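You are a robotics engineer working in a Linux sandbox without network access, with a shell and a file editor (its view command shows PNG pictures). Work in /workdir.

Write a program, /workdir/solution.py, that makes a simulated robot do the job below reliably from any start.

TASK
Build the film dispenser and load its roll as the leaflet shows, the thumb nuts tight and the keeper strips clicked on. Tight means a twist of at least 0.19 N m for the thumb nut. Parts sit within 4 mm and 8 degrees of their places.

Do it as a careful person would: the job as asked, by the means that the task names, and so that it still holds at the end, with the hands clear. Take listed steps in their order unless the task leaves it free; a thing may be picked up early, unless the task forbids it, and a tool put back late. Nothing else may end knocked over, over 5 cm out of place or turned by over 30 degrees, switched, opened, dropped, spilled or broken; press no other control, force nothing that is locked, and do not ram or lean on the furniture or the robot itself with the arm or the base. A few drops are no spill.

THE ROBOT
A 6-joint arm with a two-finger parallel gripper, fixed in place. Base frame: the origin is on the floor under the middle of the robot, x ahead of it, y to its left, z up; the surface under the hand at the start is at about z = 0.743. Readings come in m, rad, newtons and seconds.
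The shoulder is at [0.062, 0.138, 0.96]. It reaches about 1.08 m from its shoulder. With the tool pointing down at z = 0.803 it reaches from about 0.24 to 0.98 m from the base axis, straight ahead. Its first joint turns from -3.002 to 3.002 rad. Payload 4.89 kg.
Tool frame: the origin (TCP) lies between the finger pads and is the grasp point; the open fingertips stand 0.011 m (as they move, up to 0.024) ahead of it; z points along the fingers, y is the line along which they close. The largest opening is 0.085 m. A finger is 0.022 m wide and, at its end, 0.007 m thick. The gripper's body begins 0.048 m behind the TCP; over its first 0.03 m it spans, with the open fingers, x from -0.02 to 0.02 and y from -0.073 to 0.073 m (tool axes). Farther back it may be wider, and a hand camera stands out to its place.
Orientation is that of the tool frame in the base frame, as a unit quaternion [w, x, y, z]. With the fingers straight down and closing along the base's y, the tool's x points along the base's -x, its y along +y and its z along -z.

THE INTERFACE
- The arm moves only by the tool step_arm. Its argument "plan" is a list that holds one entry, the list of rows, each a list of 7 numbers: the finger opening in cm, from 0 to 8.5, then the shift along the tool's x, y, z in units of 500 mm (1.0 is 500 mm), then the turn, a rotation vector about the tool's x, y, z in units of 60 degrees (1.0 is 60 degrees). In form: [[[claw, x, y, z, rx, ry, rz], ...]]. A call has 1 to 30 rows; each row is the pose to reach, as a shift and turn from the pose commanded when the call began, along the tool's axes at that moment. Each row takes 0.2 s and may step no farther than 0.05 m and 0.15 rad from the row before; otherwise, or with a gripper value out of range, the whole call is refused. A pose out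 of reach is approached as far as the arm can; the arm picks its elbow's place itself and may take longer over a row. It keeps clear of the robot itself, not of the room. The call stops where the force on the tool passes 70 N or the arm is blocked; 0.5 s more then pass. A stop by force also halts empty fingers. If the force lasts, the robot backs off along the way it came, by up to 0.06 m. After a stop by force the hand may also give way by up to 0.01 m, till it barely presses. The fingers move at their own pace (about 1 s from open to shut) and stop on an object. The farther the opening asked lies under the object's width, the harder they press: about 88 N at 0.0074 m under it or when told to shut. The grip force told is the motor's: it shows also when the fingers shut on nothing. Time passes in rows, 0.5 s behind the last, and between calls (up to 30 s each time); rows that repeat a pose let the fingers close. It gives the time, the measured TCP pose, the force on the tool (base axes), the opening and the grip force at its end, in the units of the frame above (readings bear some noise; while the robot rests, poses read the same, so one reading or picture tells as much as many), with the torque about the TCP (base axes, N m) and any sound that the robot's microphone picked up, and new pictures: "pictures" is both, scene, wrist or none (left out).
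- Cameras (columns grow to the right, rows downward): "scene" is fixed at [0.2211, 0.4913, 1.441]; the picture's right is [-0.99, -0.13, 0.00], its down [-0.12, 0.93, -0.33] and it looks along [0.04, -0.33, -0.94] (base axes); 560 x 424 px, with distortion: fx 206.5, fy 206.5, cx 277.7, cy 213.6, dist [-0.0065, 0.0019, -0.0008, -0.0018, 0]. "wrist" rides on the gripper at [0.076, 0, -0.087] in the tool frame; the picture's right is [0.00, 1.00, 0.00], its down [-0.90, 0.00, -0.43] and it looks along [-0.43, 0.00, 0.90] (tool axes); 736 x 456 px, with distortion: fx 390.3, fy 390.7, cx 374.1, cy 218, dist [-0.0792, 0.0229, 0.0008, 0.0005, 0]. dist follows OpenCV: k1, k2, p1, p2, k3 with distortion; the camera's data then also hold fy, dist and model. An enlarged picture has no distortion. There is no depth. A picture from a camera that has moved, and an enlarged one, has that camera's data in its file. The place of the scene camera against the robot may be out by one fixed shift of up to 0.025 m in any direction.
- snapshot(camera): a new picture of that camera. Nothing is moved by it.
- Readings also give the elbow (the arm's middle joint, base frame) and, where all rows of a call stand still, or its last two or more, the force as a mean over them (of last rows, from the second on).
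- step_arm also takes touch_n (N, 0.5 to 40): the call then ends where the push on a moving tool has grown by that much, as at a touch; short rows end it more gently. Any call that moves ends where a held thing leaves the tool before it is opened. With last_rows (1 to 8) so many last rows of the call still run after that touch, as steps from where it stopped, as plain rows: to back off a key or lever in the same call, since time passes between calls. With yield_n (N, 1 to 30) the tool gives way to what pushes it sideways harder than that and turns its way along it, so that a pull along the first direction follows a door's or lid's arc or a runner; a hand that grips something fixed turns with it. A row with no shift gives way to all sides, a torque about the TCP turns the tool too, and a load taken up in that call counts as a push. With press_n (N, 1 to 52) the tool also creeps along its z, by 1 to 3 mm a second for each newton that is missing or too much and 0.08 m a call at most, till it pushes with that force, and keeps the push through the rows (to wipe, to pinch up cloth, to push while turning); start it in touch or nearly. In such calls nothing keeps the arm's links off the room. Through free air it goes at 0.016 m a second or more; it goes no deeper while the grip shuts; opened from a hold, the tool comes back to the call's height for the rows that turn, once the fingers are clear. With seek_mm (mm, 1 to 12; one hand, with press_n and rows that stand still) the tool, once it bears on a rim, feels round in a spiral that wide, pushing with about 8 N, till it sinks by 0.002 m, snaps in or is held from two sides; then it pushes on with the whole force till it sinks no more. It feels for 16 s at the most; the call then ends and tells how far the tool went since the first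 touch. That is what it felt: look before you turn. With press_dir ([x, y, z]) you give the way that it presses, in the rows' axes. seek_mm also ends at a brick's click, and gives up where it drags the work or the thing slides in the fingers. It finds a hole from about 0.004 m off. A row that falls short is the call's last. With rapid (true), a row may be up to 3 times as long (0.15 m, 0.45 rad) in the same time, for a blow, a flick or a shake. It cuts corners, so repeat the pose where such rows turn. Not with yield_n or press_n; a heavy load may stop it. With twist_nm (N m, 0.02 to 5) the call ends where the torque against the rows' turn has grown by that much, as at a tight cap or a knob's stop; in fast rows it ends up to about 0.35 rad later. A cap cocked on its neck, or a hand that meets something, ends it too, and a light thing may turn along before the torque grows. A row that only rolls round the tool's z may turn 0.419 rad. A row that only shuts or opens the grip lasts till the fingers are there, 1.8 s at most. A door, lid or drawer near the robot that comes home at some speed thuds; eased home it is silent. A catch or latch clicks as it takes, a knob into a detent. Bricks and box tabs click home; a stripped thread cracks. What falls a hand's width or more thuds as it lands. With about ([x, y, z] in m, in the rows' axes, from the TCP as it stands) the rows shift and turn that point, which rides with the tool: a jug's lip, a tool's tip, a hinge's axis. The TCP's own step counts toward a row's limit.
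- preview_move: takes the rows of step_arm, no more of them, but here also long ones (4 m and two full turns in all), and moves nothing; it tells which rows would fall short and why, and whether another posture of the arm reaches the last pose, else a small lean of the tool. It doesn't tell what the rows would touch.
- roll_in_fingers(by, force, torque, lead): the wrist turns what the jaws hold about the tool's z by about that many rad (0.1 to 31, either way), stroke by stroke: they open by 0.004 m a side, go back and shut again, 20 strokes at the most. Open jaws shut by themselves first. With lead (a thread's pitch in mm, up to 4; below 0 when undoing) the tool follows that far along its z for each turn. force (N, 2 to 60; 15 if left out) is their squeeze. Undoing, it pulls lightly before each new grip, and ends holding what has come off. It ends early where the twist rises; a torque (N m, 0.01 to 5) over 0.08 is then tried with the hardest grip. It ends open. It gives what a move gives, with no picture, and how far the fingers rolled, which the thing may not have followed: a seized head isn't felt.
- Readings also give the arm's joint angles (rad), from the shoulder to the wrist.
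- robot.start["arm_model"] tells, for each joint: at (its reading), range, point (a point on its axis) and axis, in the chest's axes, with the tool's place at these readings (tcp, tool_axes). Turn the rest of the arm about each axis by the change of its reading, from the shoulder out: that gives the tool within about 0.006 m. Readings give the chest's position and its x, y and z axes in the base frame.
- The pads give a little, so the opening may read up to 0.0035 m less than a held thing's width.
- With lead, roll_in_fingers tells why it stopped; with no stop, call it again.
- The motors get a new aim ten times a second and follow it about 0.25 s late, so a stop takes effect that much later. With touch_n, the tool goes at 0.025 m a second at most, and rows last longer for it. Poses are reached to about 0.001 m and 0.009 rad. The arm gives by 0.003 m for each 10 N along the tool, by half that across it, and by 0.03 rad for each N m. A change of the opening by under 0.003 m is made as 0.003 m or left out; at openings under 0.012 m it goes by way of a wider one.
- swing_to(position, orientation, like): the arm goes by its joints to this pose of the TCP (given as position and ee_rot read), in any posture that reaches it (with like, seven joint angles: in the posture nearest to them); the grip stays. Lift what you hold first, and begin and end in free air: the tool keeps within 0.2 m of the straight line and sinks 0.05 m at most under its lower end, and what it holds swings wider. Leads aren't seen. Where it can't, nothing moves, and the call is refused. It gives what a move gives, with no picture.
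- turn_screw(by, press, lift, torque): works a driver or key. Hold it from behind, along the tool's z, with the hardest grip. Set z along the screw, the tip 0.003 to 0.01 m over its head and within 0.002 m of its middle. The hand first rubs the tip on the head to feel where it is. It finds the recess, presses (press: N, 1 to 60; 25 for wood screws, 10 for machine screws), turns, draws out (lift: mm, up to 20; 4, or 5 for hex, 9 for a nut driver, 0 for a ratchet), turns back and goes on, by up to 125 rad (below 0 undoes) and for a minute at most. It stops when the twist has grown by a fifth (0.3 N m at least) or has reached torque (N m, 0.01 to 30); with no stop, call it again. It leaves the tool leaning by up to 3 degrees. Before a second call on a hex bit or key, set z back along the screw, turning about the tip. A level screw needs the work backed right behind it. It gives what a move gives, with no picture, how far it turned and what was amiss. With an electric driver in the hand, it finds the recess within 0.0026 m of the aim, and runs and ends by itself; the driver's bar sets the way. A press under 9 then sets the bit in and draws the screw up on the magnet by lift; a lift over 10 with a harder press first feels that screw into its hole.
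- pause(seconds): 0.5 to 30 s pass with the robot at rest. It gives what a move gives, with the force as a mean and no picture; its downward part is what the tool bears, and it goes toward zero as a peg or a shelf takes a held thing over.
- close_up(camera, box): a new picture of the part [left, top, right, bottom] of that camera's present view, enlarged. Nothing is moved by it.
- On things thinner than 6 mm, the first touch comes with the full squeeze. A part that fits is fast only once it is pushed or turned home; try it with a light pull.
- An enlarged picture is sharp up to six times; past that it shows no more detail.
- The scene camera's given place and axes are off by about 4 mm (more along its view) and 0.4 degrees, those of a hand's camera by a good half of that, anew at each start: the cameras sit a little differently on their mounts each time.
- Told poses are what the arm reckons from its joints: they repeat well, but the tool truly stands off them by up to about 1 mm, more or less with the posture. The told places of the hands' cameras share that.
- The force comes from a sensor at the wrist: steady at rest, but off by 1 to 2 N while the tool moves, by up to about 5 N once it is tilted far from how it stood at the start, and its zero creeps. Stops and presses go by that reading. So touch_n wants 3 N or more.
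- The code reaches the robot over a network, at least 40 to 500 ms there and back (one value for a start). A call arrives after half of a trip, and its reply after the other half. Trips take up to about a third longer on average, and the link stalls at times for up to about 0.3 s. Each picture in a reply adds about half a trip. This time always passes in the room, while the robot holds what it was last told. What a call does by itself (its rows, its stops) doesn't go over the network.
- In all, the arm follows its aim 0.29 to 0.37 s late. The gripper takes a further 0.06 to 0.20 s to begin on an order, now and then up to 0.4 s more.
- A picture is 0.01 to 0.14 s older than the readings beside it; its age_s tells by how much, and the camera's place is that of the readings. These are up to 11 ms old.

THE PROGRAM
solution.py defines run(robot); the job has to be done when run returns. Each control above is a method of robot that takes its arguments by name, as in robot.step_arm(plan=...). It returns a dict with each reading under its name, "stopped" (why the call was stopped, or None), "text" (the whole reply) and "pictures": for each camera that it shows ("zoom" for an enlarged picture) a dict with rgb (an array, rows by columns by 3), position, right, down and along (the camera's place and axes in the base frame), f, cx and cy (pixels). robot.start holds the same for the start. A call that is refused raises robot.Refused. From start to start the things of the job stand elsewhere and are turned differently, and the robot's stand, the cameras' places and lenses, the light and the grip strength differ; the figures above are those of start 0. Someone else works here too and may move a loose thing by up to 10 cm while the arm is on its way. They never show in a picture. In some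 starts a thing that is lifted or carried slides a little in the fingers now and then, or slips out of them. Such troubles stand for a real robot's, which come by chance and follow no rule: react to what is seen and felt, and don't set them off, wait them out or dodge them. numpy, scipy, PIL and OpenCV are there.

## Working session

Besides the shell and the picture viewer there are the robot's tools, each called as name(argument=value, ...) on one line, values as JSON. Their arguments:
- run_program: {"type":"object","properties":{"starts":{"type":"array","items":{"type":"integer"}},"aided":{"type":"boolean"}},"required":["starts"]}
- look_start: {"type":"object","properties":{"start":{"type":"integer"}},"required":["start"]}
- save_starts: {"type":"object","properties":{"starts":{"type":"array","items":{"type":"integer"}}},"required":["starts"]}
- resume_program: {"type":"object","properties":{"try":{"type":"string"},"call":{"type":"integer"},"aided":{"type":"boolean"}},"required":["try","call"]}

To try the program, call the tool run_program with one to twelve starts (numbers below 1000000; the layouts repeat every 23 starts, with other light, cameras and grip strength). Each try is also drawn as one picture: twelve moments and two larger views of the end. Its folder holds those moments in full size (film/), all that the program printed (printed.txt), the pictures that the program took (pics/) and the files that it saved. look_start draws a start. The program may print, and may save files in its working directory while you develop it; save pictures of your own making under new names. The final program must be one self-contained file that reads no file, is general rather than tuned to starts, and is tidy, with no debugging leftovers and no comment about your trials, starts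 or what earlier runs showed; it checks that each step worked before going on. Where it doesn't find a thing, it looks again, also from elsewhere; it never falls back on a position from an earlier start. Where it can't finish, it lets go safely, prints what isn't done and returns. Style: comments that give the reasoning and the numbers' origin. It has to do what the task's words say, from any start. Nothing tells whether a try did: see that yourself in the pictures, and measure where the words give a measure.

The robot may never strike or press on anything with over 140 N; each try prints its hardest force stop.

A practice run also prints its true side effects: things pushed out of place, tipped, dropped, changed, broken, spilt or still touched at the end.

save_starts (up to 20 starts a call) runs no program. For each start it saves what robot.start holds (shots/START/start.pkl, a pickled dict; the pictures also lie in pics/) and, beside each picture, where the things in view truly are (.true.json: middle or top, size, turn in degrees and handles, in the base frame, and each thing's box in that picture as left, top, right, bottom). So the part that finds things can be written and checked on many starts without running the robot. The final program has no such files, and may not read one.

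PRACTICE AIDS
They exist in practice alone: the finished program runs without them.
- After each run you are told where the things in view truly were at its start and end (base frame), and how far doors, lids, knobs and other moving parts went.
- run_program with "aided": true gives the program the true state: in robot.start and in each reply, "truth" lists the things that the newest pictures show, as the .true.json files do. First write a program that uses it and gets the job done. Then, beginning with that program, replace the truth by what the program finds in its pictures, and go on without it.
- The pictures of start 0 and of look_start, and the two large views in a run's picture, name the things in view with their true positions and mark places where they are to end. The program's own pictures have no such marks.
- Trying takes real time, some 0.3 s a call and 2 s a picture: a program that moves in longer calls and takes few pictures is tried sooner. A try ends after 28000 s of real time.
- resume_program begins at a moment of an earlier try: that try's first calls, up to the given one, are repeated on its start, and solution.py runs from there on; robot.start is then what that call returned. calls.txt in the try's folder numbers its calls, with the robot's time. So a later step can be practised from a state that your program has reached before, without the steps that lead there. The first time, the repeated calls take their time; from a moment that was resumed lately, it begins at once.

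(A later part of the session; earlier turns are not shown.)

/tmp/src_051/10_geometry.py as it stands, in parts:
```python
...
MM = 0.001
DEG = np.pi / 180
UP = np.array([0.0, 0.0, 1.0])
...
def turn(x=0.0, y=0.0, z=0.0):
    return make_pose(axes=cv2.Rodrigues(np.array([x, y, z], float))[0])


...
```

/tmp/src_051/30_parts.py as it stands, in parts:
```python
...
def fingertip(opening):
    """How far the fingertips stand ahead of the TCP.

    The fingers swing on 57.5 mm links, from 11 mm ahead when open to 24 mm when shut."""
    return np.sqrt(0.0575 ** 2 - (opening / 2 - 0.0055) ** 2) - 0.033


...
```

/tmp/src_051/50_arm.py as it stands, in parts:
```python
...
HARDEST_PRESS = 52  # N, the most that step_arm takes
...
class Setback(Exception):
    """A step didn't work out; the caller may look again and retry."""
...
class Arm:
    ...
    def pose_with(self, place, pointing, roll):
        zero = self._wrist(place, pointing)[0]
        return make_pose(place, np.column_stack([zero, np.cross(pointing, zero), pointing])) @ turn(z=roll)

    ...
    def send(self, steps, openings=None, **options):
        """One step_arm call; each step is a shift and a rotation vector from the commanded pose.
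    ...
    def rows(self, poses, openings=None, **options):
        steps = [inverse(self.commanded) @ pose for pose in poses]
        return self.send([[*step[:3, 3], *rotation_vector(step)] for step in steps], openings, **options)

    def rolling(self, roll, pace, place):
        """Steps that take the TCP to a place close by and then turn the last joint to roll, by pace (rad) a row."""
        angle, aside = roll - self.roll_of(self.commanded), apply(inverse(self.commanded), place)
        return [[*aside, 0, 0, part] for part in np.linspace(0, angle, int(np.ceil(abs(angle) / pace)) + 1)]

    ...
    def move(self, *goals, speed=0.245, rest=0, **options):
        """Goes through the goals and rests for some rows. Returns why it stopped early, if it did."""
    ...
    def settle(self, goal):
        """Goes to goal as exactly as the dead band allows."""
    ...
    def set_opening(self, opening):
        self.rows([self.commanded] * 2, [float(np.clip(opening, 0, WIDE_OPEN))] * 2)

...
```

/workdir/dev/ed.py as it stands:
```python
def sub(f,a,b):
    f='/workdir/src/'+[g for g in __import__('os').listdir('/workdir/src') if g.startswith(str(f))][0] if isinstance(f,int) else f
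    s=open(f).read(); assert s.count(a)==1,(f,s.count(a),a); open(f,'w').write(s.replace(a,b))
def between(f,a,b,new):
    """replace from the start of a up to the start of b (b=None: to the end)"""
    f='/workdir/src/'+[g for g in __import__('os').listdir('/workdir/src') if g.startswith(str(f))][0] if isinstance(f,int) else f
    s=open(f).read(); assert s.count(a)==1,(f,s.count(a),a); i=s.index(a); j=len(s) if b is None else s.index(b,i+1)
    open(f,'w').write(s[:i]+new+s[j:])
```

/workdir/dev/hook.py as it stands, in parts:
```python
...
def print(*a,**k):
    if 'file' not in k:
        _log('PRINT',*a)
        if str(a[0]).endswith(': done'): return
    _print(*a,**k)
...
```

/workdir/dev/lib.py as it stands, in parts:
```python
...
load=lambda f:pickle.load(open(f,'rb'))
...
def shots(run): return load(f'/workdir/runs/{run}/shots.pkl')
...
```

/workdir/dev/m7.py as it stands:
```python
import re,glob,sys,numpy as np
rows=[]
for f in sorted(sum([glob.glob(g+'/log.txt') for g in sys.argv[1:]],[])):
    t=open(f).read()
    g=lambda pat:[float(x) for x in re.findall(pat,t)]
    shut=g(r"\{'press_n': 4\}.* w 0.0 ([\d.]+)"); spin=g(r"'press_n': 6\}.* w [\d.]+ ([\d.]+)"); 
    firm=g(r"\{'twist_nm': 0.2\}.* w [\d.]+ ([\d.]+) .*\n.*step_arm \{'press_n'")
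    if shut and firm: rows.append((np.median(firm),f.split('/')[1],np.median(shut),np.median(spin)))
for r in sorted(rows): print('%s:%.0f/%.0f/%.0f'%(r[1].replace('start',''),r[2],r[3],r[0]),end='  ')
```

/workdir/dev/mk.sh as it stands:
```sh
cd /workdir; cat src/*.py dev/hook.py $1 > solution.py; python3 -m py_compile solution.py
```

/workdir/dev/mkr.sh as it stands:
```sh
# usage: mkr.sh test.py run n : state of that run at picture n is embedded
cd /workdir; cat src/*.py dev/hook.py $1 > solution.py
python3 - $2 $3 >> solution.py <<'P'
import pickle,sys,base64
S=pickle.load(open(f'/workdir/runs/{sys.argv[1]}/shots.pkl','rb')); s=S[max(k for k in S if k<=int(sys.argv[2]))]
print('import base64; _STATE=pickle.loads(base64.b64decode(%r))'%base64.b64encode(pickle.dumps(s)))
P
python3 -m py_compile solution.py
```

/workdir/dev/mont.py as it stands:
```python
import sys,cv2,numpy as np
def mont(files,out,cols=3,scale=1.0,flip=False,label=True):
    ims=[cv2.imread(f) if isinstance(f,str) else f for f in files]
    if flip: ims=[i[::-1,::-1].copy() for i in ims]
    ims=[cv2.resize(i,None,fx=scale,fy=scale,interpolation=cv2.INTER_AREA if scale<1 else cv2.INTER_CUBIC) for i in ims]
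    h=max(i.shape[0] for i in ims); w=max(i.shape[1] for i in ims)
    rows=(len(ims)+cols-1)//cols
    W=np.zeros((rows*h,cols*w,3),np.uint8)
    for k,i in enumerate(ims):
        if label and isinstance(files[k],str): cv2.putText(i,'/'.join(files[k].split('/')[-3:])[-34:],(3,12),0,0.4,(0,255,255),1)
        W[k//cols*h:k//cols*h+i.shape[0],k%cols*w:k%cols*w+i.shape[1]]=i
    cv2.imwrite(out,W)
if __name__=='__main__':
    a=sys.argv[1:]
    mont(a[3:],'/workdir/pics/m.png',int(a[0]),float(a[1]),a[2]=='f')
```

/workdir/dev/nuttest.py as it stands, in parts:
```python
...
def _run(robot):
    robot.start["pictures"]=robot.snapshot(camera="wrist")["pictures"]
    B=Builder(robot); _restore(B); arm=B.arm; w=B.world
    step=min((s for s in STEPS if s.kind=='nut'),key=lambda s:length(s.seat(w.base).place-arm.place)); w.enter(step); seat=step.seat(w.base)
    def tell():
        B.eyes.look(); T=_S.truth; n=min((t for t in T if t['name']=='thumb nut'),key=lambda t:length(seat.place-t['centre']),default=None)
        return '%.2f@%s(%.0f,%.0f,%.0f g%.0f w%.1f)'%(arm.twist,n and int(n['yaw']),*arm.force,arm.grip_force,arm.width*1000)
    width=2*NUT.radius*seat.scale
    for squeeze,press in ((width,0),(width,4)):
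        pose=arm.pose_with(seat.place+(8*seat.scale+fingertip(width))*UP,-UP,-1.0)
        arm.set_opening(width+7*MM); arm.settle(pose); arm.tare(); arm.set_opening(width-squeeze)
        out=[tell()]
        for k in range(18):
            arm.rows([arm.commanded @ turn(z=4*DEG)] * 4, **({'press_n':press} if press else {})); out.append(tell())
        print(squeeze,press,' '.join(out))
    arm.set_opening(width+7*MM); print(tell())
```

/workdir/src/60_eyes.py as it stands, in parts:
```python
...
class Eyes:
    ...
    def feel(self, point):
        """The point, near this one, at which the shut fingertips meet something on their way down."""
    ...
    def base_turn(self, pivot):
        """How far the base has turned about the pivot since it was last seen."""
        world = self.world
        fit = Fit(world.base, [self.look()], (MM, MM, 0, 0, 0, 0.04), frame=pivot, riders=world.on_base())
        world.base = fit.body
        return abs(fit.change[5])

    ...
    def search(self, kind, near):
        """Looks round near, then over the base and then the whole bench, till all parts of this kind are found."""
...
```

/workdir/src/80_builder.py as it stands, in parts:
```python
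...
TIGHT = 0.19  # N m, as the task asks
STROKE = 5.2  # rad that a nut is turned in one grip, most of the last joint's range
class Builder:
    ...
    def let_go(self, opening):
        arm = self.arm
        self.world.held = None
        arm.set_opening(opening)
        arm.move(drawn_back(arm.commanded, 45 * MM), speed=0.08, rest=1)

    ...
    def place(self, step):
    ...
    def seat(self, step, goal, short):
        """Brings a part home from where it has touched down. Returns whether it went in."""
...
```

```bash
cd /workdir; python3 dev/m7.py 'runs/0[45]*' | fold -w 200; echo; grep -n "press_n" runs/054_start368/log.txt | sed -n 1,45p | cut -c1-170; ls runs/054_start368 | head; cat runs/054_start368/*.json 2>/dev/null | head -5
```

```text
054_372:25/18/29  043_311:31/18/31  042_244:35/17/34  051_365:27/17/36  054_369:35/17/37  054_374:52/18/37  051_366:29/18/38  043_321:33/19/40  051_367:44/16/42  051_364:40/19/43  051_363:36/17/44  05
4_373:51/18/47  042_239:55/18/48  047_312:55/19/49  043_312:55/19/50  043_315:42/19/51  043_314:70/22/51  043_317:43/16/52  047_314:66/22/55  051_361:48/25/56  042_241:48/17/59  047_335:49/23/62  042_
231:55/18/62  042_247:73/25/66  042_235:55/29/67  043_320:64/22/69  054_371:62/20/70  043_319:56/30/70  042_240:86/26/72  054_368:78/25/72  047_358:62/28/73  054_370:63/28/75  051_362:69/28/76  047_32
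4:79/24/76  048_324:72/24/76  047_322:67/29/80  047_329:67/30/81  047_328:70/25/84  042_238:78/35/85  051_360:72/34/85  043_318:74/24/86  047_325:71/31/86  047_326:85/40/91  054_375:76/34/91  
16:[48 67s]    step_arm {'press_n': 4} [573.2 339.5 776.8] F [-1.2 -0.6  5.1] Mz 0.0 w 0.0 70.8 []
64:[118 229s]    step_arm {'press_n': 8, 'seek_mm': 3} [539.2 475.8 793. ] F [1.1 4.8 7.9] Mz 0.01 w 0.0244 51.8 ['the tool went since the first touch: [0.0027, -0.0016, 
67:[130 252s]    step_arm {'twist_nm': 0.12, 'press_n': 6} [537.5 476.8 788.9] F [-1.3 -3.5  5.1] Mz 0.03 w 0.024 24.6 []
69:[132 263s]    step_arm {'twist_nm': 0.12, 'press_n': 6} [537.9 477.5 787.5] F [-2.  -0.9  7.6] Mz 0.04 w 0.024 24.5 []
71:[134 273s]    step_arm {'twist_nm': 0.12, 'press_n': 6} [538.1 477.6 787.9] F [-1.7 -1.1  7.4] Mz 0.03 w 0.024 24.6 []
73:[136 285s]    step_arm {'twist_nm': 0.12, 'press_n': 6} [538.2 477.9 788.2] F [-0.9 -0.7  4.8] Mz 0.01 w 0.024 23.0 []
75:[138 295s]    step_arm {'twist_nm': 0.12, 'press_n': 6} [538.2 478.3 787.5] F [-0.8 -1.1  5.2] Mz 0.03 w 0.024 23.8 []
77:[140 306s]    step_arm {'twist_nm': 0.12, 'press_n': 6} [537.6 477.3 787.6] F [-1.8 -0.4  5.3] Mz 0.02 w 0.024 25.3 []
79:[142 317s]    step_arm {'twist_nm': 0.12, 'press_n': 6} [537.4 477.3 787.7] F [-0.9  0.2  5.2] Mz 0.01 w 0.024 26.4 []
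81:[144 327s]    step_arm {'twist_nm': 0.12, 'press_n': 6} [537.7 477.3 787.9] F [-1.2 -1.   7. ] Mz 0.03 w 0.024 25.0 []
83:[146 337s]    step_arm {'twist_nm': 0.12, 'press_n': 6} [537.6 477.2 788.3] F [-0.4 -0.4  0.4] Mz -0.12 w 0.0236 23.8 ['stopped in row 19: the torque grew by the amoun
85:[148 343s]    step_arm {'press_n': 29.54} [539.  477.8 789.4] F [ 1.9 -3.  24.8] Mz -0.06 w 0.024 85.8 []
87:[150 345s]    step_arm {'press_n': 29.54} [539.8 478.2 789.4] F [-2.4 -1.2 31.2] Mz 0.12 w 0.024 84.8 []
89:[152 347s]    step_arm {'press_n': 29.54} [540.  478.3 789.2] F [ 0.2 -1.5 28. ] Mz 0.02 w 0.024 85.1 []
91:[154 348s]    step_arm {'press_n': 29.54} [540.1 478.2 789. ] F [-6.  -1.4 31.6] Mz 0.32 w 0.024 85.3 []
93:[156 350s]    step_arm {'press_n': 29.54} [540.  478.1 788.9] F [-0.7 -2.4 26.9] Mz -0.14 w 0.024 84.7 []
95:[158 352s]    step_arm {'press_n': 29.54} [540.1 478.1 788.6] F [-3.4 -1.3 31.4] Mz 0.43 w 0.024 84.2 []
97:[160 354s]    step_arm {'press_n': 29.54} [540.  478.2 788.4] F [-2.9 -2.2 28.4] Mz 0.02 w 0.024 85.0 []
99:[162 355s]    step_arm {'press_n': 29.54} [540.3 478.2 788. ] F [-2.9 -2.6 29. ] Mz -0.06 w 0.024 85.1 []
101:[164 357s]    step_arm {'press_n': 29.54} [540.3 478.2 787.8] F [-5.4 -2.  30.7] Mz 0.38 w 0.024 84.5 []
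103:[166 359s]    step_arm {'press_n': 29.54} [540.3 478.3 787.5] F [-3.3 -3.9 31.1] Mz 0.33 w 0.024 84.8 []
105:[168 361s]    step_arm {'press_n': 29.54} [540.3 478.3 787.1] F [-3.8  0.9 29.3] Mz 0.76 w 0.024 84.8 []
107:[170 362s]    step_arm {'press_n': 29.54} [540.4 478.3 786.8] F [-2.6 -4.6 29.9] Mz 0.16 w 0.024 84.9 []
109:[172 364s]    step_arm {'press_n': 29.54} [540.4 478.4 786.6] F [-4.1 -4.7 31.6] Mz 0.42 w 0.024 85.9 []
111:[174 366s]    step_arm {'press_n': 29.54} [540.2 478.4 786.2] F [-2.4 -4.7 29.9] Mz 0.08 w 0.024 85.3 []
113:[176 368s]    step_arm {'press_n': 29.54} [540.2 478.3 785.9] F [-2.4  1.1 27.1] Mz 0.74 w 0.024 85.4 []
116:[184 379s]    step_arm {'press_n': 4} [537.3 477.9 798.3] F [-0.7 -1.5  5.2] Mz 0.04 w 0.0 78.1 []
137:[221 442s]    step_arm {'twist_nm': 0.12, 'press_n': 6} [494.8 437.7 789.2] F [1.7 2.2 7. ] Mz 0.02 w 0.024 25.3 []
139:[223 453s]    step_arm {'twist_nm': 0.12, 'press_n': 6} [494.2 436.6 788.3] F [-1.4 -1.6  6.8] Mz 0.03 w 0.024 24.6 []
141:[225 465s]    step_arm {'twist_nm': 0.12, 'press_n': 6} [494.2 436.4 789. ] F [-0.2 -1.4  4.8] Mz 0.01 w 0.024 24.1 []
143:[227 476s]    step_arm {'twist_nm': 0.12, 'press_n': 6} [494.3 436.3 788.5] F [-1.1 -1.7  4.7] Mz 0.02 w 0.024 24.5 []
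145:[229 487s]    step_arm {'twist_nm': 0.12, 'press_n': 6} [494.2 436.4 788.3] F [-0.4 -1.1  4.4] Mz 0.01 w 0.024 25.1 []
147:[231 498s]    step_arm {'twist_nm': 0.12, 'press_n': 6} [494.4 436.8 788.4] F [-0.3  1.3  5.2] Mz 0.0 w 0.024 24.6 []
149:[233 509s]    step_arm {'twist_nm': 0.12, 'press_n': 6} [494.4 436.7 789.1] F [0.2 1.1 4.7] Mz 0.02 w 0.0236 25.0 []
151:[235 520s]    step_arm {'twist_nm': 0.12, 'press_n': 6} [494.  436.1 788.2] F [-0.3 -0.8  5.3] Mz 0.02 w 0.0236 24.9 []
153:[237 530s]    step_arm {'twist_nm': 0.12, 'press_n': 6} [494.4 438.5 789. ] F [ 0.8 -0.4  1.2] Mz -0.15 w 0.0236 24.9 ['stopped in row 20: the torque grew by the amou
155:[239 535s]    step_arm {'press_n': 20.929999999999996} [495.6 436.7 789.9] F [-0.8 -2.9 18.1] Mz -0.1 w 0.024 59.8 []
157:[241 537s]    step_arm {'press_n': 20.929999999999996} [495.7 436.8 789.7] F [-4.7 -3.1 23.1] Mz 0.29 w 0.024 60.5 []
159:[243 539s]    step_arm {'press_n': 20.929999999999996} [495.8 437.  789.6] F [-3.5 -3.6 23.4] Mz 0.36 w 0.024 59.9 []
161:[245 540s]    step_arm {'press_n': 20.929999999999996} [495.7 437.  789.4] F [-4.  -3.5 22. ] Mz 0.42 w 0.024 60.1 []
163:[247 542s]    step_arm {'press_n': 20.929999999999996} [495.6 437.4 789.2] F [-3.3 -3.1 22.5] Mz 0.5 w 0.024 59.5 []
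165:[249 544s]    step_arm {'press_n': 20.929999999999996} [495.5 437.4 789. ] F [-0.6 -3.7 20.3] Mz -0.04 w 0.024 60.1 []
167:[251 546s]    step_arm {'press_n': 20.929999999999996} [495.6 437.5 788.8] F [-4.2 -3.3 21.2] Mz 0.58 w 0.024 60.6 []
169:[253 548s]    step_arm {'press_n': 20.929999999999996} [495.9 437.5 788.6] F [-0.7 -2.6 19.3] Mz 0.21 w 0.024 60.3 []
172:[261 559s]    step_arm {'press_n': 4} [493.1 437.1 798.3] F [ 0.9 -0.8  3.7] Mz 0.01 w 0.0 71.3 []
calls.txt
film
film.png
log.txt
o0005.jpg
o0032.jpg
o0052.jpg
o0054.jpg
o0057.jpg
o0065.jpg
```

```bash
cd /workdir; ls runs/054_start368 | grep -v '^o0'; ls runs | tail -30; sed -n 150,175p runs/054_start372/calls.txt | cut -c1-200
```

```text
calls.txt
film
film.png
log.txt
pics
printed.txt
shots.pkl
solution.py
047_start322
047_start324
047_start325
047_start326
047_start328
047_start329
047_start335
047_start358
048_start324
049_start324
050_start324
051_start360
051_start361
051_start362
051_start363
051_start364
051_start365
051_start366
051_start367
052_start362
053_start362
054_start368
054_start369
054_start370
054_start371
054_start372
054_start373
054_start374
054_start375
055_start372
150 257.1 s step_arm
151 259.0 s step_arm
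152 260.1 s step_arm
153 262.4 s step_arm
154 267.5 s step_arm
155 273.5 s step_arm
156 278.6 s step_arm
157 284.5 s step_arm
158 289.6 s step_arm
159 295.4 s step_arm
160 300.5 s step_arm
161 306.2 s step_arm
162 311.3 s step_arm
163 317.1 s step_arm
164 322.2 s step_arm
165 328.3 s step_arm
166 333.5 s step_arm
167 339.4 s step_arm
168 344.6 s step_arm
169 350.1 s step_arm
170 353.6 s step_arm
171 356.9 s step_arm
172 358.4 s step_arm
173 358.5 s snapshot
174 360.3 s step_arm
175 360.4 s snapshot
```

```bash
cd /workdir; grep -l -i "crack" runs/*/log.txt runs/*/printed.txt 2>/dev/null | head; cat dev/lib.py; python3 - <<'P'
import pickle
S=pickle.load(open('runs/054_start370/shots.pkl','rb'))
k=sorted(S)[40]
print([t for t in S[k]['truth'] if t['name']=='thumb nut'][0])
P
grep -n "def base_turn" -A22 src/60_eyes.py
```

```text
import itertools,functools,cv2,numpy as np,pickle,glob,sys,time
from types import SimpleNamespace
from scipy.spatial.transform import Rotation
import copy
from scipy.spatial import cKDTree
from scipy.optimize import least_squares
sys.path.insert(0,'/workdir/dev')
from mont import mont
np.set_printoptions(suppress=True,precision=3,linewidth=200)
PIXEL_ORIGIN=0.5
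for f in sorted(glob.glob('/workdir/src/*.py')): exec(compile(open(f).read(),f,'exec'))
def overlay(probes,pic=None,k=1):
    pic=pic or probes[0].picture
    im=cv2.resize(pic.rgb[:,:,::-1],None,fx=k,fy=k,interpolation=cv2.INTER_CUBIC)
    for p in probes:
        ok,off=p.matches(1.5)
        for q,o in zip(p.pixels,ok): cv2.circle(im,tuple(int(round(v*16)) for v in (q+.5)*k-.5),14,(0,255,0) if o else (0,0,255),-1,cv2.LINE_AA,4)
    return im
load=lambda f:pickle.load(open(f,'rb'))
MOUNT=make_pose([0.0770,-0.0003,-0.0862],np.column_stack([[0,1,0],[-0.9027,0,-0.4302],[-0.4302,0,0.9027]]))
def finger_shape(w):
    s=Shape(); s.boxes=hand_shape(w).boxes[:10]; return s
def wpic(f,C=np.eye(4),w=85):
    d=load(f); p=Picture(d,C); p.hand=[Body('hand',p.told@inverse(MOUNT),MM,finger_shape(w))]; p.data=d; return p

def log_of(st):
    L=load(glob.glob(f'/workdir/runs/02[45]_start{st}/log.pkl')[0]); out=[]
    for tag,d,pose,T in L:
        if tag!='touch': d=dict(d); d['rgb']=cv2.imdecode(d['rgb'],1)
        out.append((tag,d,pose,T))
    return out
STARTS=[115,116,117,119,120,121,123,124,125,128,130,134,136,137]
NAME={'base':'dispenser base','cheek':'side cheek','nut':'thumb nut','keeper':'keeper strip','post':'dish post','dish':'cup dish','roller':'cradle roller','bar':'guide bar','roll':'narrow film roll'}
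KIND={v:k for k,v in NAME.items()}
def true_body(kind,t,S):
    z=t['centre'][2] if kind in RODS else t['foot_top_z'][0]
    return Body(kind,shift(*t['centre'][:2],z)@turn(z=(t['yaw']-(90 if kind in('cheek','keeper') else 0))*DEG),S)
def P(l,C=np.eye(4)): return Picture(l[1],C,[Body('hand',l[2],MM,hand_shape(85,True))])
def world_of(st):
    L=log_of(st); bp,S,C=load('/workdir/dev/cal.pkl')[st]; T={}
    for l in L:
        if l[0]!='touch':
            for t in l[3] or []:
                if t['name'] in KIND and t['name']!='dispenser base': T[t['name'],round(t['centre'][0],2),round(t['centre'][1],2)]=t
    parts=[]
    for t in T.values():
        b=true_body(KIND[t['name']],t,S); b.truth=t
        if not any(o.kind==b.kind and length(o.place-b.place)<0.008 for o in parts): parts.append(b)
    return L,Body('base',bp,S),C,parts


def fake(st): return SimpleNamespace(start=load(f'/workdir/shots/{st%23}/start.pkl'),Refused=KeyError)
@functools.lru_cache(None)
def shots(run): return load(f'/workdir/runs/{run}/shots.pkl')
def shot(run,n,C=None):
    s=shots(run)[n]; d=dict(s['data']); d['rgb']=cv2.imread(sorted(glob.glob(f'/workdir/runs/{run}/pics/*.png'),key=lambda f:int(f.split('/')[-1].split('_')[0]))[list(shots(run)).index(n)-len(shots(run))])[:,:,::-1].copy()
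    return Picture(d,s['C'] if C is None else C,[Body('hand',s['tool'],MM,hand_shape(int(round(s['width']/MM)),True))])
def state(run,n):
    """builder as it was at picture n"""
    s=shots(run)[n]; B=Builder(fake(int(run.split('start')[1]))); w=B.world; un=lambda t:t and Body(*t)
    w.base=un(s['base']); w.held=un(s['held']); w.fitted={k:un(v) for k,v in s['fitted'].items()}; w.loose={un(b):q for b,q in s['loose']}
    sh=Shape(); sh.boxes=s['leaflet'][2]; w.leaflet=Body('leaflet',*s['leaflet'][:2],sh)
    if s['colours']: B.eyes.colours=Colours.__new__(Colours); vars(B.eyes.colours).update(s['colours'])
    B.eyes.bench=s['bench']; B.eyes.mount_error=s['C']; B.arm.pose=B.arm.commanded=s['tool']; B.arm.width=s['width']; return B
def truths(run,n,kind=None):
    s=shots(run)[n]; return [t for t in s['truth'] or [] if kind is None or t['name']==NAME[kind]]
{'name': 'thumb nut', 'centre': [0.255, 0.512, 0.752], 'size': [0.025, 0.025, 0.017], 'yaw': -155.0, 'tilt': 0, 'foot_top_z': [0.743, 0.76]}
120:    def base_turn(self, pivot):
121-        """How far the base has turned about the pivot since it was last seen."""
122-        world = self.world
123-        fit = Fit(world.base, [self.look()], (MM, MM, 0, 0, 0, 0.04), frame=pivot, riders=world.on_base())
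124-        world.base = fit.body
125-        return abs(fit.change[5])
126-
127-    def find_base_again(self):
128-        """Finds the base, with all that is on it, after somebody has moved it."""
129-        world, old = self.world, self.world.base
130-        size = 2 * old.scale * np.array([BASE.half_length, BASE.half_width])
131-        for roll in (0, 1.2, -1.2):
132-            picture = self.view(old.middle, 0.55, roll)
133-            view = TopView(picture, old.to_world((0, 0, BASE.top)), 0.36, 4 * MM)
134-            covered = (1 - self.colours.maps(picture)["table"]) * (1 - picture.silhouette([world.leaflet]))
135-            held = self.pilot.bodies(self.arm.pose)[2:]
136-            fits = []
137-            for _, place in view.patches(view.of(covered), size, 45, 0.3, 2):
138-                for angle in (0, np.pi):
139-                    base = old.at(raised(place, -BASE.top * old.scale) @ turn(z=angle))
140-                    fits.append(Fit(base, [picture], (12 * MM, 12 * MM, 0, 0, 0, 0.06), held,
141-                                    riders=[part.moved(base.pose) for part in world.fitted.values()]))
142-            fit = max(fits, key=lambda fit: fit.support, default=None)
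```

```bash
cd /workdir; cat > dev/m8.py <<'P'
# tighten sequences: twist against the nut's true yaw relative to the base
import re,glob,sys,pickle,numpy as np
def seqs(pats):
  for f in sorted(sum([glob.glob(g+'/log.txt') for g in pats],[])):
    try: S=pickle.load(open(f[:-7]+'shots.pkl','rb'))
    except Exception: continue
    seq=[]
    for l in open(f):
        m=re.search(r"\[(\d+) .*step_arm \{'press_n': ([\d.]+)\} \[\s*(\S+)\s+(\S+)\s+([\d.]+)\s*\].*Mz (\S+) w (\S+) (\S+)",l)
        if m and float(m[7])>0.019 and float(m[2]) not in (8,14):
            n=int(m[1]); T=S.get(n+1,{}).get('truth') or []; p=np.array([float(m[3]),float(m[4])])/1000
            nut=[t for t in T if t['name']=='thumb nut' and np.linalg.norm(p-t['centre'][:2])<0.01]
            base=[t for t in T if t['name']=='dispenser base']
            seq.append((float(m[6]),nut[0]['yaw']-base[0]['yaw'] if nut and base else np.nan,float(m[5]),float(m[8]),float(m[2])))
        elif seq and 'fit' not in l:
            yield f.split('/')[1],np.array(seq); seq=[]
if __name__=='__main__':
  R=[]
  for run,s in seqs(sys.argv[1:]):
    if np.isnan(s[:,1]).any(): continue
    y=-np.unwrap(s[:,1],period=360); y-=y[0]
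    A=np.polyfit(y,s[:,0],1); res=np.std(s[:,0]-np.polyval(A,y))
    R.append((s[:,0].mean()+0.009*(y[-1]-y.mean()),run,len(s),y[-1],A[0],res,s[0,3],s[:,0].mean()))
  R.sort()
  for r in R[:25]: print('est %.2f %s n%d turned %.0f slope %.4f res %.2f grip %.0f mean %.2f'%r)
  a=np.array([r[2:] for r in R]); print(len(R)); print(np.percentile(a,[2,10,50,90,98],axis=0).round(4))
P
python3 dev/m8.py 'runs/04[2378]_*' 'runs/05[14]_*'
```

```text
 ** On entry to DLASCL parameter number  4 had an illegal value
 ** On entry to DLASCL parameter number  4 had an illegal value
 ** On entry to DLASCL parameter number  4 had an illegal value
 ** On entry to DLASCL parameter number  4 had an illegal value
 ** On entry to DLASCL parameter number  5 had an illegal value
 ** On entry to DLASCL parameter number  4 had an illegal value
numpy/lib/_polynomial_impl.py:674: RuntimeWarning: invalid value encountered in divide
  lhs /= scale
Traceback (most recent call last):
  File "/workdir/dev/m8.py", line 22, in <module>
    A=np.polyfit(y,s[:,0],1); res=np.std(s[:,0]-np.polyval(A,y))
numpy.linalg.LinAlgError: SVD did not converge in Linear Least Squares
```

```bash
cd /workdir; sed -i 's/if np.isnan(s\[:,1\]).any(): continue/if np.isnan(s[:,1]).any() or len(s)<4 or np.ptp(s[:,1])==0: continue/' dev/m8.py; python3 dev/m8.py 'runs/04[2378]_*' 'runs/05[14]_*'
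```

```text
est 0.09 054_start372 n11 turned 1 slope -0.0836 res 0.06 grip 30 mean 0.09
est 0.09 054_start372 n12 turned 1 slope -0.0560 res 0.08 grip 30 mean 0.09
est 0.10 054_start372 n11 turned 1 slope -0.0794 res 0.06 grip 29 mean 0.10
est 0.11 054_start372 n12 turned 1 slope -0.0300 res 0.07 grip 30 mean 0.11
est 0.12 054_start372 n12 turned 1 slope -0.0338 res 0.05 grip 30 mean 0.11
est 0.12 054_start372 n12 turned 1 slope -0.0360 res 0.06 grip 30 mean 0.11
est 0.14 054_start369 n7 turned 4 slope -0.0371 res 0.08 grip 39 mean 0.13
est 0.18 054_start372 n17 turned 19 slope 0.0007 res 0.07 grip 30 mean 0.13
est 0.20 043_start311 n10 turned 11 slope 0.0070 res 0.07 grip 24 mean 0.17
est 0.20 054_start369 n7 turned 9 slope -0.0042 res 0.06 grip 35 mean 0.18
est 0.22 043_start311 n14 turned 21 slope 0.0086 res 0.05 grip 31 mean 0.16
est 0.23 054_start369 n10 turned 13 slope 0.0109 res 0.08 grip 31 mean 0.18
est 0.24 054_start369 n14 turned 12 slope 0.0062 res 0.09 grip 40 mean 0.19
est 0.24 043_start311 n15 turned 21 slope 0.0054 res 0.06 grip 30 mean 0.18
est 0.25 051_start364 n11 turned 23 slope 0.0063 res 0.07 grip 49 mean 0.18
est 0.26 042_start244 n10 turned 21 slope 0.0071 res 0.05 grip 35 mean 0.19
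est 0.26 042_start244 n10 turned 22 slope 0.0072 res 0.06 grip 35 mean 0.19
est 0.27 043_start311 n11 turned 19 slope 0.0065 res 0.05 grip 27 mean 0.21
est 0.28 054_start370 n9 turned 29 slope 0.0120 res 0.14 grip 74 mean 0.15
est 0.28 042_start239 n10 turned 17 slope 0.0104 res 0.06 grip 44 mean 0.21
est 0.29 042_start247 n7 turned 18 slope 0.0009 res 0.06 grip 63 mean 0.22
est 0.29 054_start370 n11 turned 31 slope 0.0015 res 0.16 grip 75 mean 0.16
est 0.29 042_start235 n7 turned 20 slope 0.0039 res 0.13 grip 66 mean 0.20
est 0.30 042_start239 n11 turned 16 slope 0.0126 res 0.06 grip 45 mean 0.22
est 0.30 051_start361 n10 turned 26 slope 0.0079 res 0.05 grip 57 mean 0.21
174
[[ 6.0000e+00  1.0000e+00 -5.8800e-02  2.2900e-02  2.9600e+01  1.1000e-01]
 [ 7.0000e+00  1.4300e+01  3.3000e-03  3.6500e-02  3.4950e+01  1.8270e-01]
 [ 1.0000e+01  2.7000e+01  1.0600e-02  6.5400e-02  5.9250e+01  2.7250e-01]
 [ 1.2000e+01  3.6000e+01  1.6900e-02  1.5100e-01  8.5500e+01  3.5700e-01]
 [ 1.5000e+01  4.3080e+01  2.2000e-02  2.1110e-01  9.0554e+01  3.9950e-01]]
```

```bash
cd /workdir; cat dev/restore.py | head -20; for r in 054_start370 054_start375 054_start369; do echo $r; grep -n "twist_nm': 0.2}" -A1 runs/$r/log.txt | grep -B1 "step_arm {'press_n'" | head -2 | cut -c1-150; done
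python3 - <<'P'
s=open('/workdir/dev/nuttest.py').read()
i=s.index("    for squeeze,press in")
s=s[:i]+'''    pose=arm.pose_with(seat.place+(8*seat.scale+fingertip(width))*UP,-UP,-1.0)
    arm.set_opening(0)
    out=[tell()]; press=min(0.3*arm.grip_force,40)
    for k in range(26):
        arm.rows([arm.commanded @ turn(z=4*DEG)] * 4, press_n=press); a=arm.twist
        arm.rows([arm.commanded]); b=arm.twist
        arm.rows([arm.commanded]); out.append('%.2f,%.2f,'%(a,b)+tell()+'z%.1f'%(arm.place[2]*1000))
        if arm.sounds: out.append(str(arm.sounds)); break
    print(press,'\\n'.join(out))
    arm.set_opening(width+7*MM); print(tell())
'''
open('/workdir/dev/nuttest2.py','w').write(s)
P
```

```text
def _restore(B):
    s=_STATE; w=B.world; un=lambda t:t and Body(*t)
    w.base=un(s['base']); w.held=None; w.fitted={k:un(v) for k,v in s['fitted'].items()}; w.loose={un(b):q for b,q in s['loose']}
    sh=Shape(); sh.boxes=s['leaflet'][2]; w.leaflet=Body('leaflet',*s['leaflet'][:2],sh)
    B.eyes.colours=Colours.__new__(Colours); vars(B.eyes.colours).update(s['colours'])
    B.eyes.bench=s['bench']; B.eyes.mount_error=s['C']
    w.outline=s.get('outline')
    if w.outline is None: w.outline=apply(s['bench'],np.array([(-.55,-.3,0),(.55,-.3,0),(.55,.3,0),(-.55,.3,0)]))[:,:2].astype(np.float32)
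    B.done=[t for t in STEPS if t.name in w.fitted]; B.tight={t for t in B.done if t.kind=='nut'}
054_start370
81:[144 370s]    step_arm {'twist_nm': 0.2} [607.8 423.4 791.1] F [2.  2.1 0.4] Mz 0.03 w 0.0244 75.2 []
82-[145 372s]    step_arm {'press_n': 26.32} [608.  423.6 791. ] F [-2.7 -0.9 23.7] Mz -0.04 w 0.0244 74.6 []
054_start375
79:[151 306s]    step_arm {'twist_nm': 0.2} [693.9 484.3 790.4] F [ 1.2 -0.3  1.3] Mz 0.0 w 0.0238 90.8 []
80-[152 308s]    step_arm {'press_n': 31.779999999999998} [695.3 484.8 790.1] F [-4.1 -1.6 28.5] Mz 0.04 w 0.0238 90.8 []
054_start369
97:[188 436s]    step_arm {'twist_nm': 0.2} [562.  480.7 778.9] F [-0.8  0.6 -0.5] Mz 0.04 w 0.026 31.7 []
98-[189 438s]    step_arm {'press_n': 11.094999999999999} [562.  480.9 778.4] F [-3.7 -2.3 11.7] Mz 0.02 w 0.0256 31.3 []
```

```bash
cd /workdir; sh dev/mkr.sh dev/nuttest2.py 054_start370 144
```

```text
(no output)
```

resume_program(try="054_start370", call=144, aided=true)

```text
start 370: the program ran to its end; ended at 506 s after 109 calls; force stops 0; side effects: none; picture: runs/056_start370/film.png
truly, at the start (base frame, m): dispenser base middle [0.635, 0.282, 0.758], turned -51.0 degrees; side cheek middle [0.446, 0.495, 0.765], turned -167.0 degrees; side cheek middle [0.498, 0.63, 0.765], turned 48.0 degrees; cradle roller middle [0.854, 0.076, 0.764], turned -36.0 degrees; guide bar middle [0.668, 0.005, 0.749], turned -34.0 degrees; cradle roller middle [0.888, 0.124, 0.764], turned -36.0 degrees; guide bar middle [0.823, 0.032, 0.759], turned -36.0 degrees; narrow film roll middle [0.987, 0.241, 0.767], turned 22.0 degrees; dish post middle [0.29, 0.587, 0.761], turned -89.0 degrees; cup dish middle [0.341, 0.434, 0.754], turned -117.0 degrees; thumb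 nut middle [0.255, 0.512, 0.752], turned -155.0 degrees; thumb nut middle [0.357, 0.57, 0.752], turned 123.0 degrees; thumb nut middle [0.336, 0.612, 0.752], turned 145.0 degrees; thumb nut middle [0.41, 0.604, 0.752], turned 75.0 degrees; keeper strip middle [0.439, 0.242, 0.749], turned 15.0 degrees; keeper strip middle [0.572, 0.109, 0.749], turned 46.0 degrees
truly, at the end (base frame, m): dispenser base middle [0.634, 0.282, 0.758], turned -52.0 degrees; side cheek middle [0.593, 0.394, 0.775], turned 128.0 degrees; side cheek middle [0.733, 0.217, 0.775], turned -52.0 degrees; guide bar middle [0.668, 0.005, 0.749], turned -34.0 degrees; narrow film roll middle [0.987, 0.241, 0.767], turned 22.0 degrees; dish post middle [0.29, 0.587, 0.761], turned -89.0 degrees; cup dish middle [0.341, 0.434, 0.754], turned -117.0 degrees; thumb nut middle [0.255, 0.512, 0.752], turned -155.0 degrees; thumb nut middle [0.357, 0.57, 0.752], turned 123.0 degrees; thumb nut middle [0.336, 0.612, 0.752], turned 145.0 degrees; thumb nut middle [0.608, 0.425, 0.767], turned -108.0 degrees; keeper strip middle [0.439, 0.242, 0.749], turned 15.0 degrees; keeper strip middle [0.572, 0.109, 0.749], turned 46.0 degrees; leaflet middle [0.821, 0.53, 0.867], turned -36.0 degrees
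22.32 0.02@-31(-2,1,4 g74 w24.4)
0.13,-0.11,0.11@-34(-7,-2,22 g75 w24.4)z790.6
0.08,-0.12,-0.05@-38(-6,-1,22 g75 w24.4)z790.1
-0.11,-0.14,-0.23@-41(-6,-1,21 g74 w24.4)z789.5
-0.04,0.13,-0.18@-44(-7,-2,22 g74 w24.4)z788.9
0.17,-0.23,0.20@-47(-7,-2,23 g74 w23.9)z788.6
0.10,0.08,-0.20@-50(-5,0,22 g73 w23.9)z787.8
0.15,-0.13,-0.08@-52(-4,1,22 g72 w23.9)z787.3
0.23,0.02,0.20@-55(-4,1,22 g72 w23.9)z786.9
0.17,0.25,-0.07@-58(-4,1,22 g71 w23.7)z786.6
0.12,0.36,-0.03@-61(-4,0,22 g72 w23.7)z786.4
0.60,-0.03,0.05@-64(-5,-0,22 g70 w23.7)z786.0
0.11,-0.18,-0.16@-68(-4,0,22 g70 w23.7)z785.2
0.40,0.04,0.29@-71(-4,1,22 g70 w23.7)z784.8
0.37,0.13,0.45@-74(-4,1,22 g70 w23.7)z784.3
0.22,0.51,-0.05@-77(-4,1,20 g70 w23.9)z783.7
0.74,0.34,0.21@-80(-3,0,20 g70 w23.9)z783.3
0.81,0.21,0.13@-84(-4,1,20 g70 w23.9)z782.9
0.79,0.45,0.57@-87(-4,1,22 g70 w23.9)z782.5
0.90,0.65,0.20@-90(-4,1,23 g71 w23.9)z782.4
0.51,0.79,0.53@-93(-3,1,21 g71 w23.9)z782.4
1.13,0.61,0.56@-96(-3,1,21 g72 w23.9)z782.4
0.86,0.80,0.72@-99(-3,0,23 g73 w23.9)z782.4
1.31,0.86,0.78@-102(-5,1,23 g72 w24.4)z782.5
1.08,0.92,0.67@-104(-4,0,20 g72 w24.4)z782.5
1.13,0.72,0.58@-105(-4,0,22 g72 w24.4)z782.6
1.18,0.98,0.34@-108(-5,0,23 g73 w24.4)z782.6
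0.03@-108(-1,1,1 g0 w30.8)
calls 109 clock 505.6 wall 461 cpu 1
```

```bash
cd /workdir; cat > dev/m9.py <<'P'
# base turning while tightening
import re,glob,sys,numpy as np
for f in sorted(sum([glob.glob(g+'/log.txt') for g in sys.argv[1:]],[])):
    seq=[]
    for l in open(f):
        m=re.search(r"step_arm \{'press_n': ([\d.]+)\} \[\s*\S+\s+\S+\s+([\d.]+)\s*\].*Mz (\S+) w (\S+)",l)
        if m and float(m[4])>0.019 and float(m[1]) not in (8,14): seq.append([float(m[1]),float(m[3]),0])
        elif 'base_turn' in l and seq: seq[-1][2]=0.0573*float(re.search(r"n \d+ \[(.*?)\]",l)[1].split()[-1])
        elif seq and 'fit' not in l:
            if abs(sum(s[2] for s in seq))>1.5: print(f.split('/')[1],' '.join('%.0f:%d/%.1f'%(a,100*b,c) for a,b,c in seq[-7:]))
            seq=[]
P
python3 dev/m9.py 'runs/03[3-9]*' 'runs/04*' 'runs/05*' | cut -c1-150
```

```text
042_start247 24:24/-0.9 24:21/-0.0 24:26/-0.1 24:32/-0.2 24:40/-0.5 24:49/-0.0 24:13/-3.4
042_start247 23:14/0.1 23:0/-0.0 23:18/-0.0 23:28/0.0 23:41/-0.1 23:35/-0.6 23:38/-1.9
042_start247 22:15/0.2 22:25/0.0 22:20/-0.5 22:33/-0.0 22:28/-0.2 22:18/-1.1 22:16/-2.6
042_start247 24:21/-0.6 24:26/0.0 24:33/0.0 24:28/0.3 24:40/-0.1 24:39/-0.0 24:41/-2.4
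051_start363 15:26/-0.0 15:19/-0.0 15:37/-0.1 15:54/-0.1 15:50/-0.1 15:42/-0.3 15:26/-1.1
```

```bash
cd /workdir; python3 - <<'P'
exec(open('dev/ed.py').read())
between(80,'''        tight = not arm.move(pose, touch_n=6) and self.spin_down''','''    def leave_held''','''        tight = False
        if not arm.move(pose, touch_n=6):
            arm.settle(pose)
            place = arm.commanded[:3, 3]
            tight = self.spin_down(place, width) and self.tighten(place, width, seat) > TIGHT
        self.let_go(width + 9 * MM)
        return tight and self.eyes.feel(top)[2] < top[2] + 2.5 * MM

    def regrip(self, place, roll, width, opening):
        """Opens the fingers, turns them back to roll and shuts them. Returns whether they hold the nut squarely."""
        arm = self.arm
        steps = [np.zeros(6), *arm.rolling(roll, 0.4, place)]
        stopped = arm.send(steps + steps[-1:] * 2, [width + 7 * MM] * len(steps) + [opening] * 2, twist_nm=0.2)
        return not stopped and arm.squeezing and abs(arm.width - width) < 2 * MM

    def spin_down(self, place, width):
        """Spins the nut down in a light grip, which slips before it could strip the thread.

        A light press meanwhile makes the thread take. Returns whether every grip found the nut."""
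        arm = self.arm
        # The thread takes about 8 strokes; after 11, the nut must be slipping in the fingers.
        for _ in range(11):
            if not self.regrip(place, -STROKE / 2, width, width - 3 * MM):
                return False
            if arm.send(arm.rolling(STROKE / 2, 0.25, arm.commanded[:3, 3]), twist_nm=0.12, press_n=6):
                break
        return True

    def tighten(self, place, width, seat):
        """Turns the nut on in the hardest grip, by 4 degrees a step. Returns the greatest twist that it took.

        The twist wavers by 0.2 N m as the knurl works in the pads, so it is averaged over four steps, and the
        aim lies well over the mark. A step adds some 0.04 N m; if 36 don't reach the aim, the pads are slipping.
        Only friction holds the light base, so the hand presses it on the table with what the grip can spare,
        and harder if it turns along too early."""
        arm, twists, greatest = self.arm, [0.0] * 3, 0.0
        for _ in range(3):
            arm.set_opening(width + 7 * MM)
            if not self.regrip(place, -1.0, width, 0.0):
                break
            height, spare = arm.place[2], max(0.35 * arm.grip_force - 8, 4)
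            for _ in range(12):
                force = min(spare + self.extra_press, HARDEST_PRESS)
                arm.rows([arm.commanded @ turn(z=4 * DEG)] * 4, press_n=force)
                twists.append(arm.twist)
                greatest = max(greatest, np.mean(twists[-4:]))
                turned = self.eyes.base_turn(seat.pose) > 1.5 * DEG
                if greatest > (1.5 if turned else 2.2) * TIGHT or (turned and force == HARDEST_PRESS):
                    return greatest
                self.extra_press += 12 * turned
                # Fingers that creep down the knurl would rub on the cheek's foot, which feels like twist.
                if arm.place[2] < height - 4.5 * MM:
                    break
        return greatest

''')
P
sed -n '/def screw_down/,/def regrip/p' src/80_builder.py; sh dev/mk.sh
```

```text
    def screw_down(self, step):
        """Screws a nut home. Returns whether it ends tight and right down on its cheek."""
        arm, seat = self.arm, step.seat(self.world.base)
        width, top = 2 * NUT.radius * seat.scale, seat.to_world((0, 0, NUT.top))
        # At this height the fingers hold the knurl all the way down.
        pose = arm.pose_with(seat.place + (8 * seat.scale + fingertip(width)) * UP, -UP, -STROKE / 2)
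        self.pilot.travel(raised(pose, 30 * MM), width + 9 * MM)
        arm.tare()
        tight = False
        if not arm.move(pose, touch_n=6):
            arm.settle(pose)
            place = arm.commanded[:3, 3]
            tight = self.spin_down(place, width) and self.tighten(place, width, seat) > TIGHT
        self.let_go(width + 9 * MM)
        return tight and self.eyes.feel(top)[2] < top[2] + 2.5 * MM

    def regrip(self, place, roll, width, opening):
```

```bash
cd /workdir; python3 - <<'P'
exec(open('dev/ed.py').read())
sub(80,'''            arm.set_opening(width + 7 * MM)
            if not self.regrip(place, -1.0''','''            if not self.regrip(place, -1.0''')
P
cat > dev/nutsonly.py <<'P'
_complete=Builder.complete
def _c(s,step):
    if step.kind=='roller': raise Setback('nuts only')
    _complete(s,step)
Builder.complete=_c
P
sh dev/mk.sh dev/nutsonly.py
```

```text
(no output)
```

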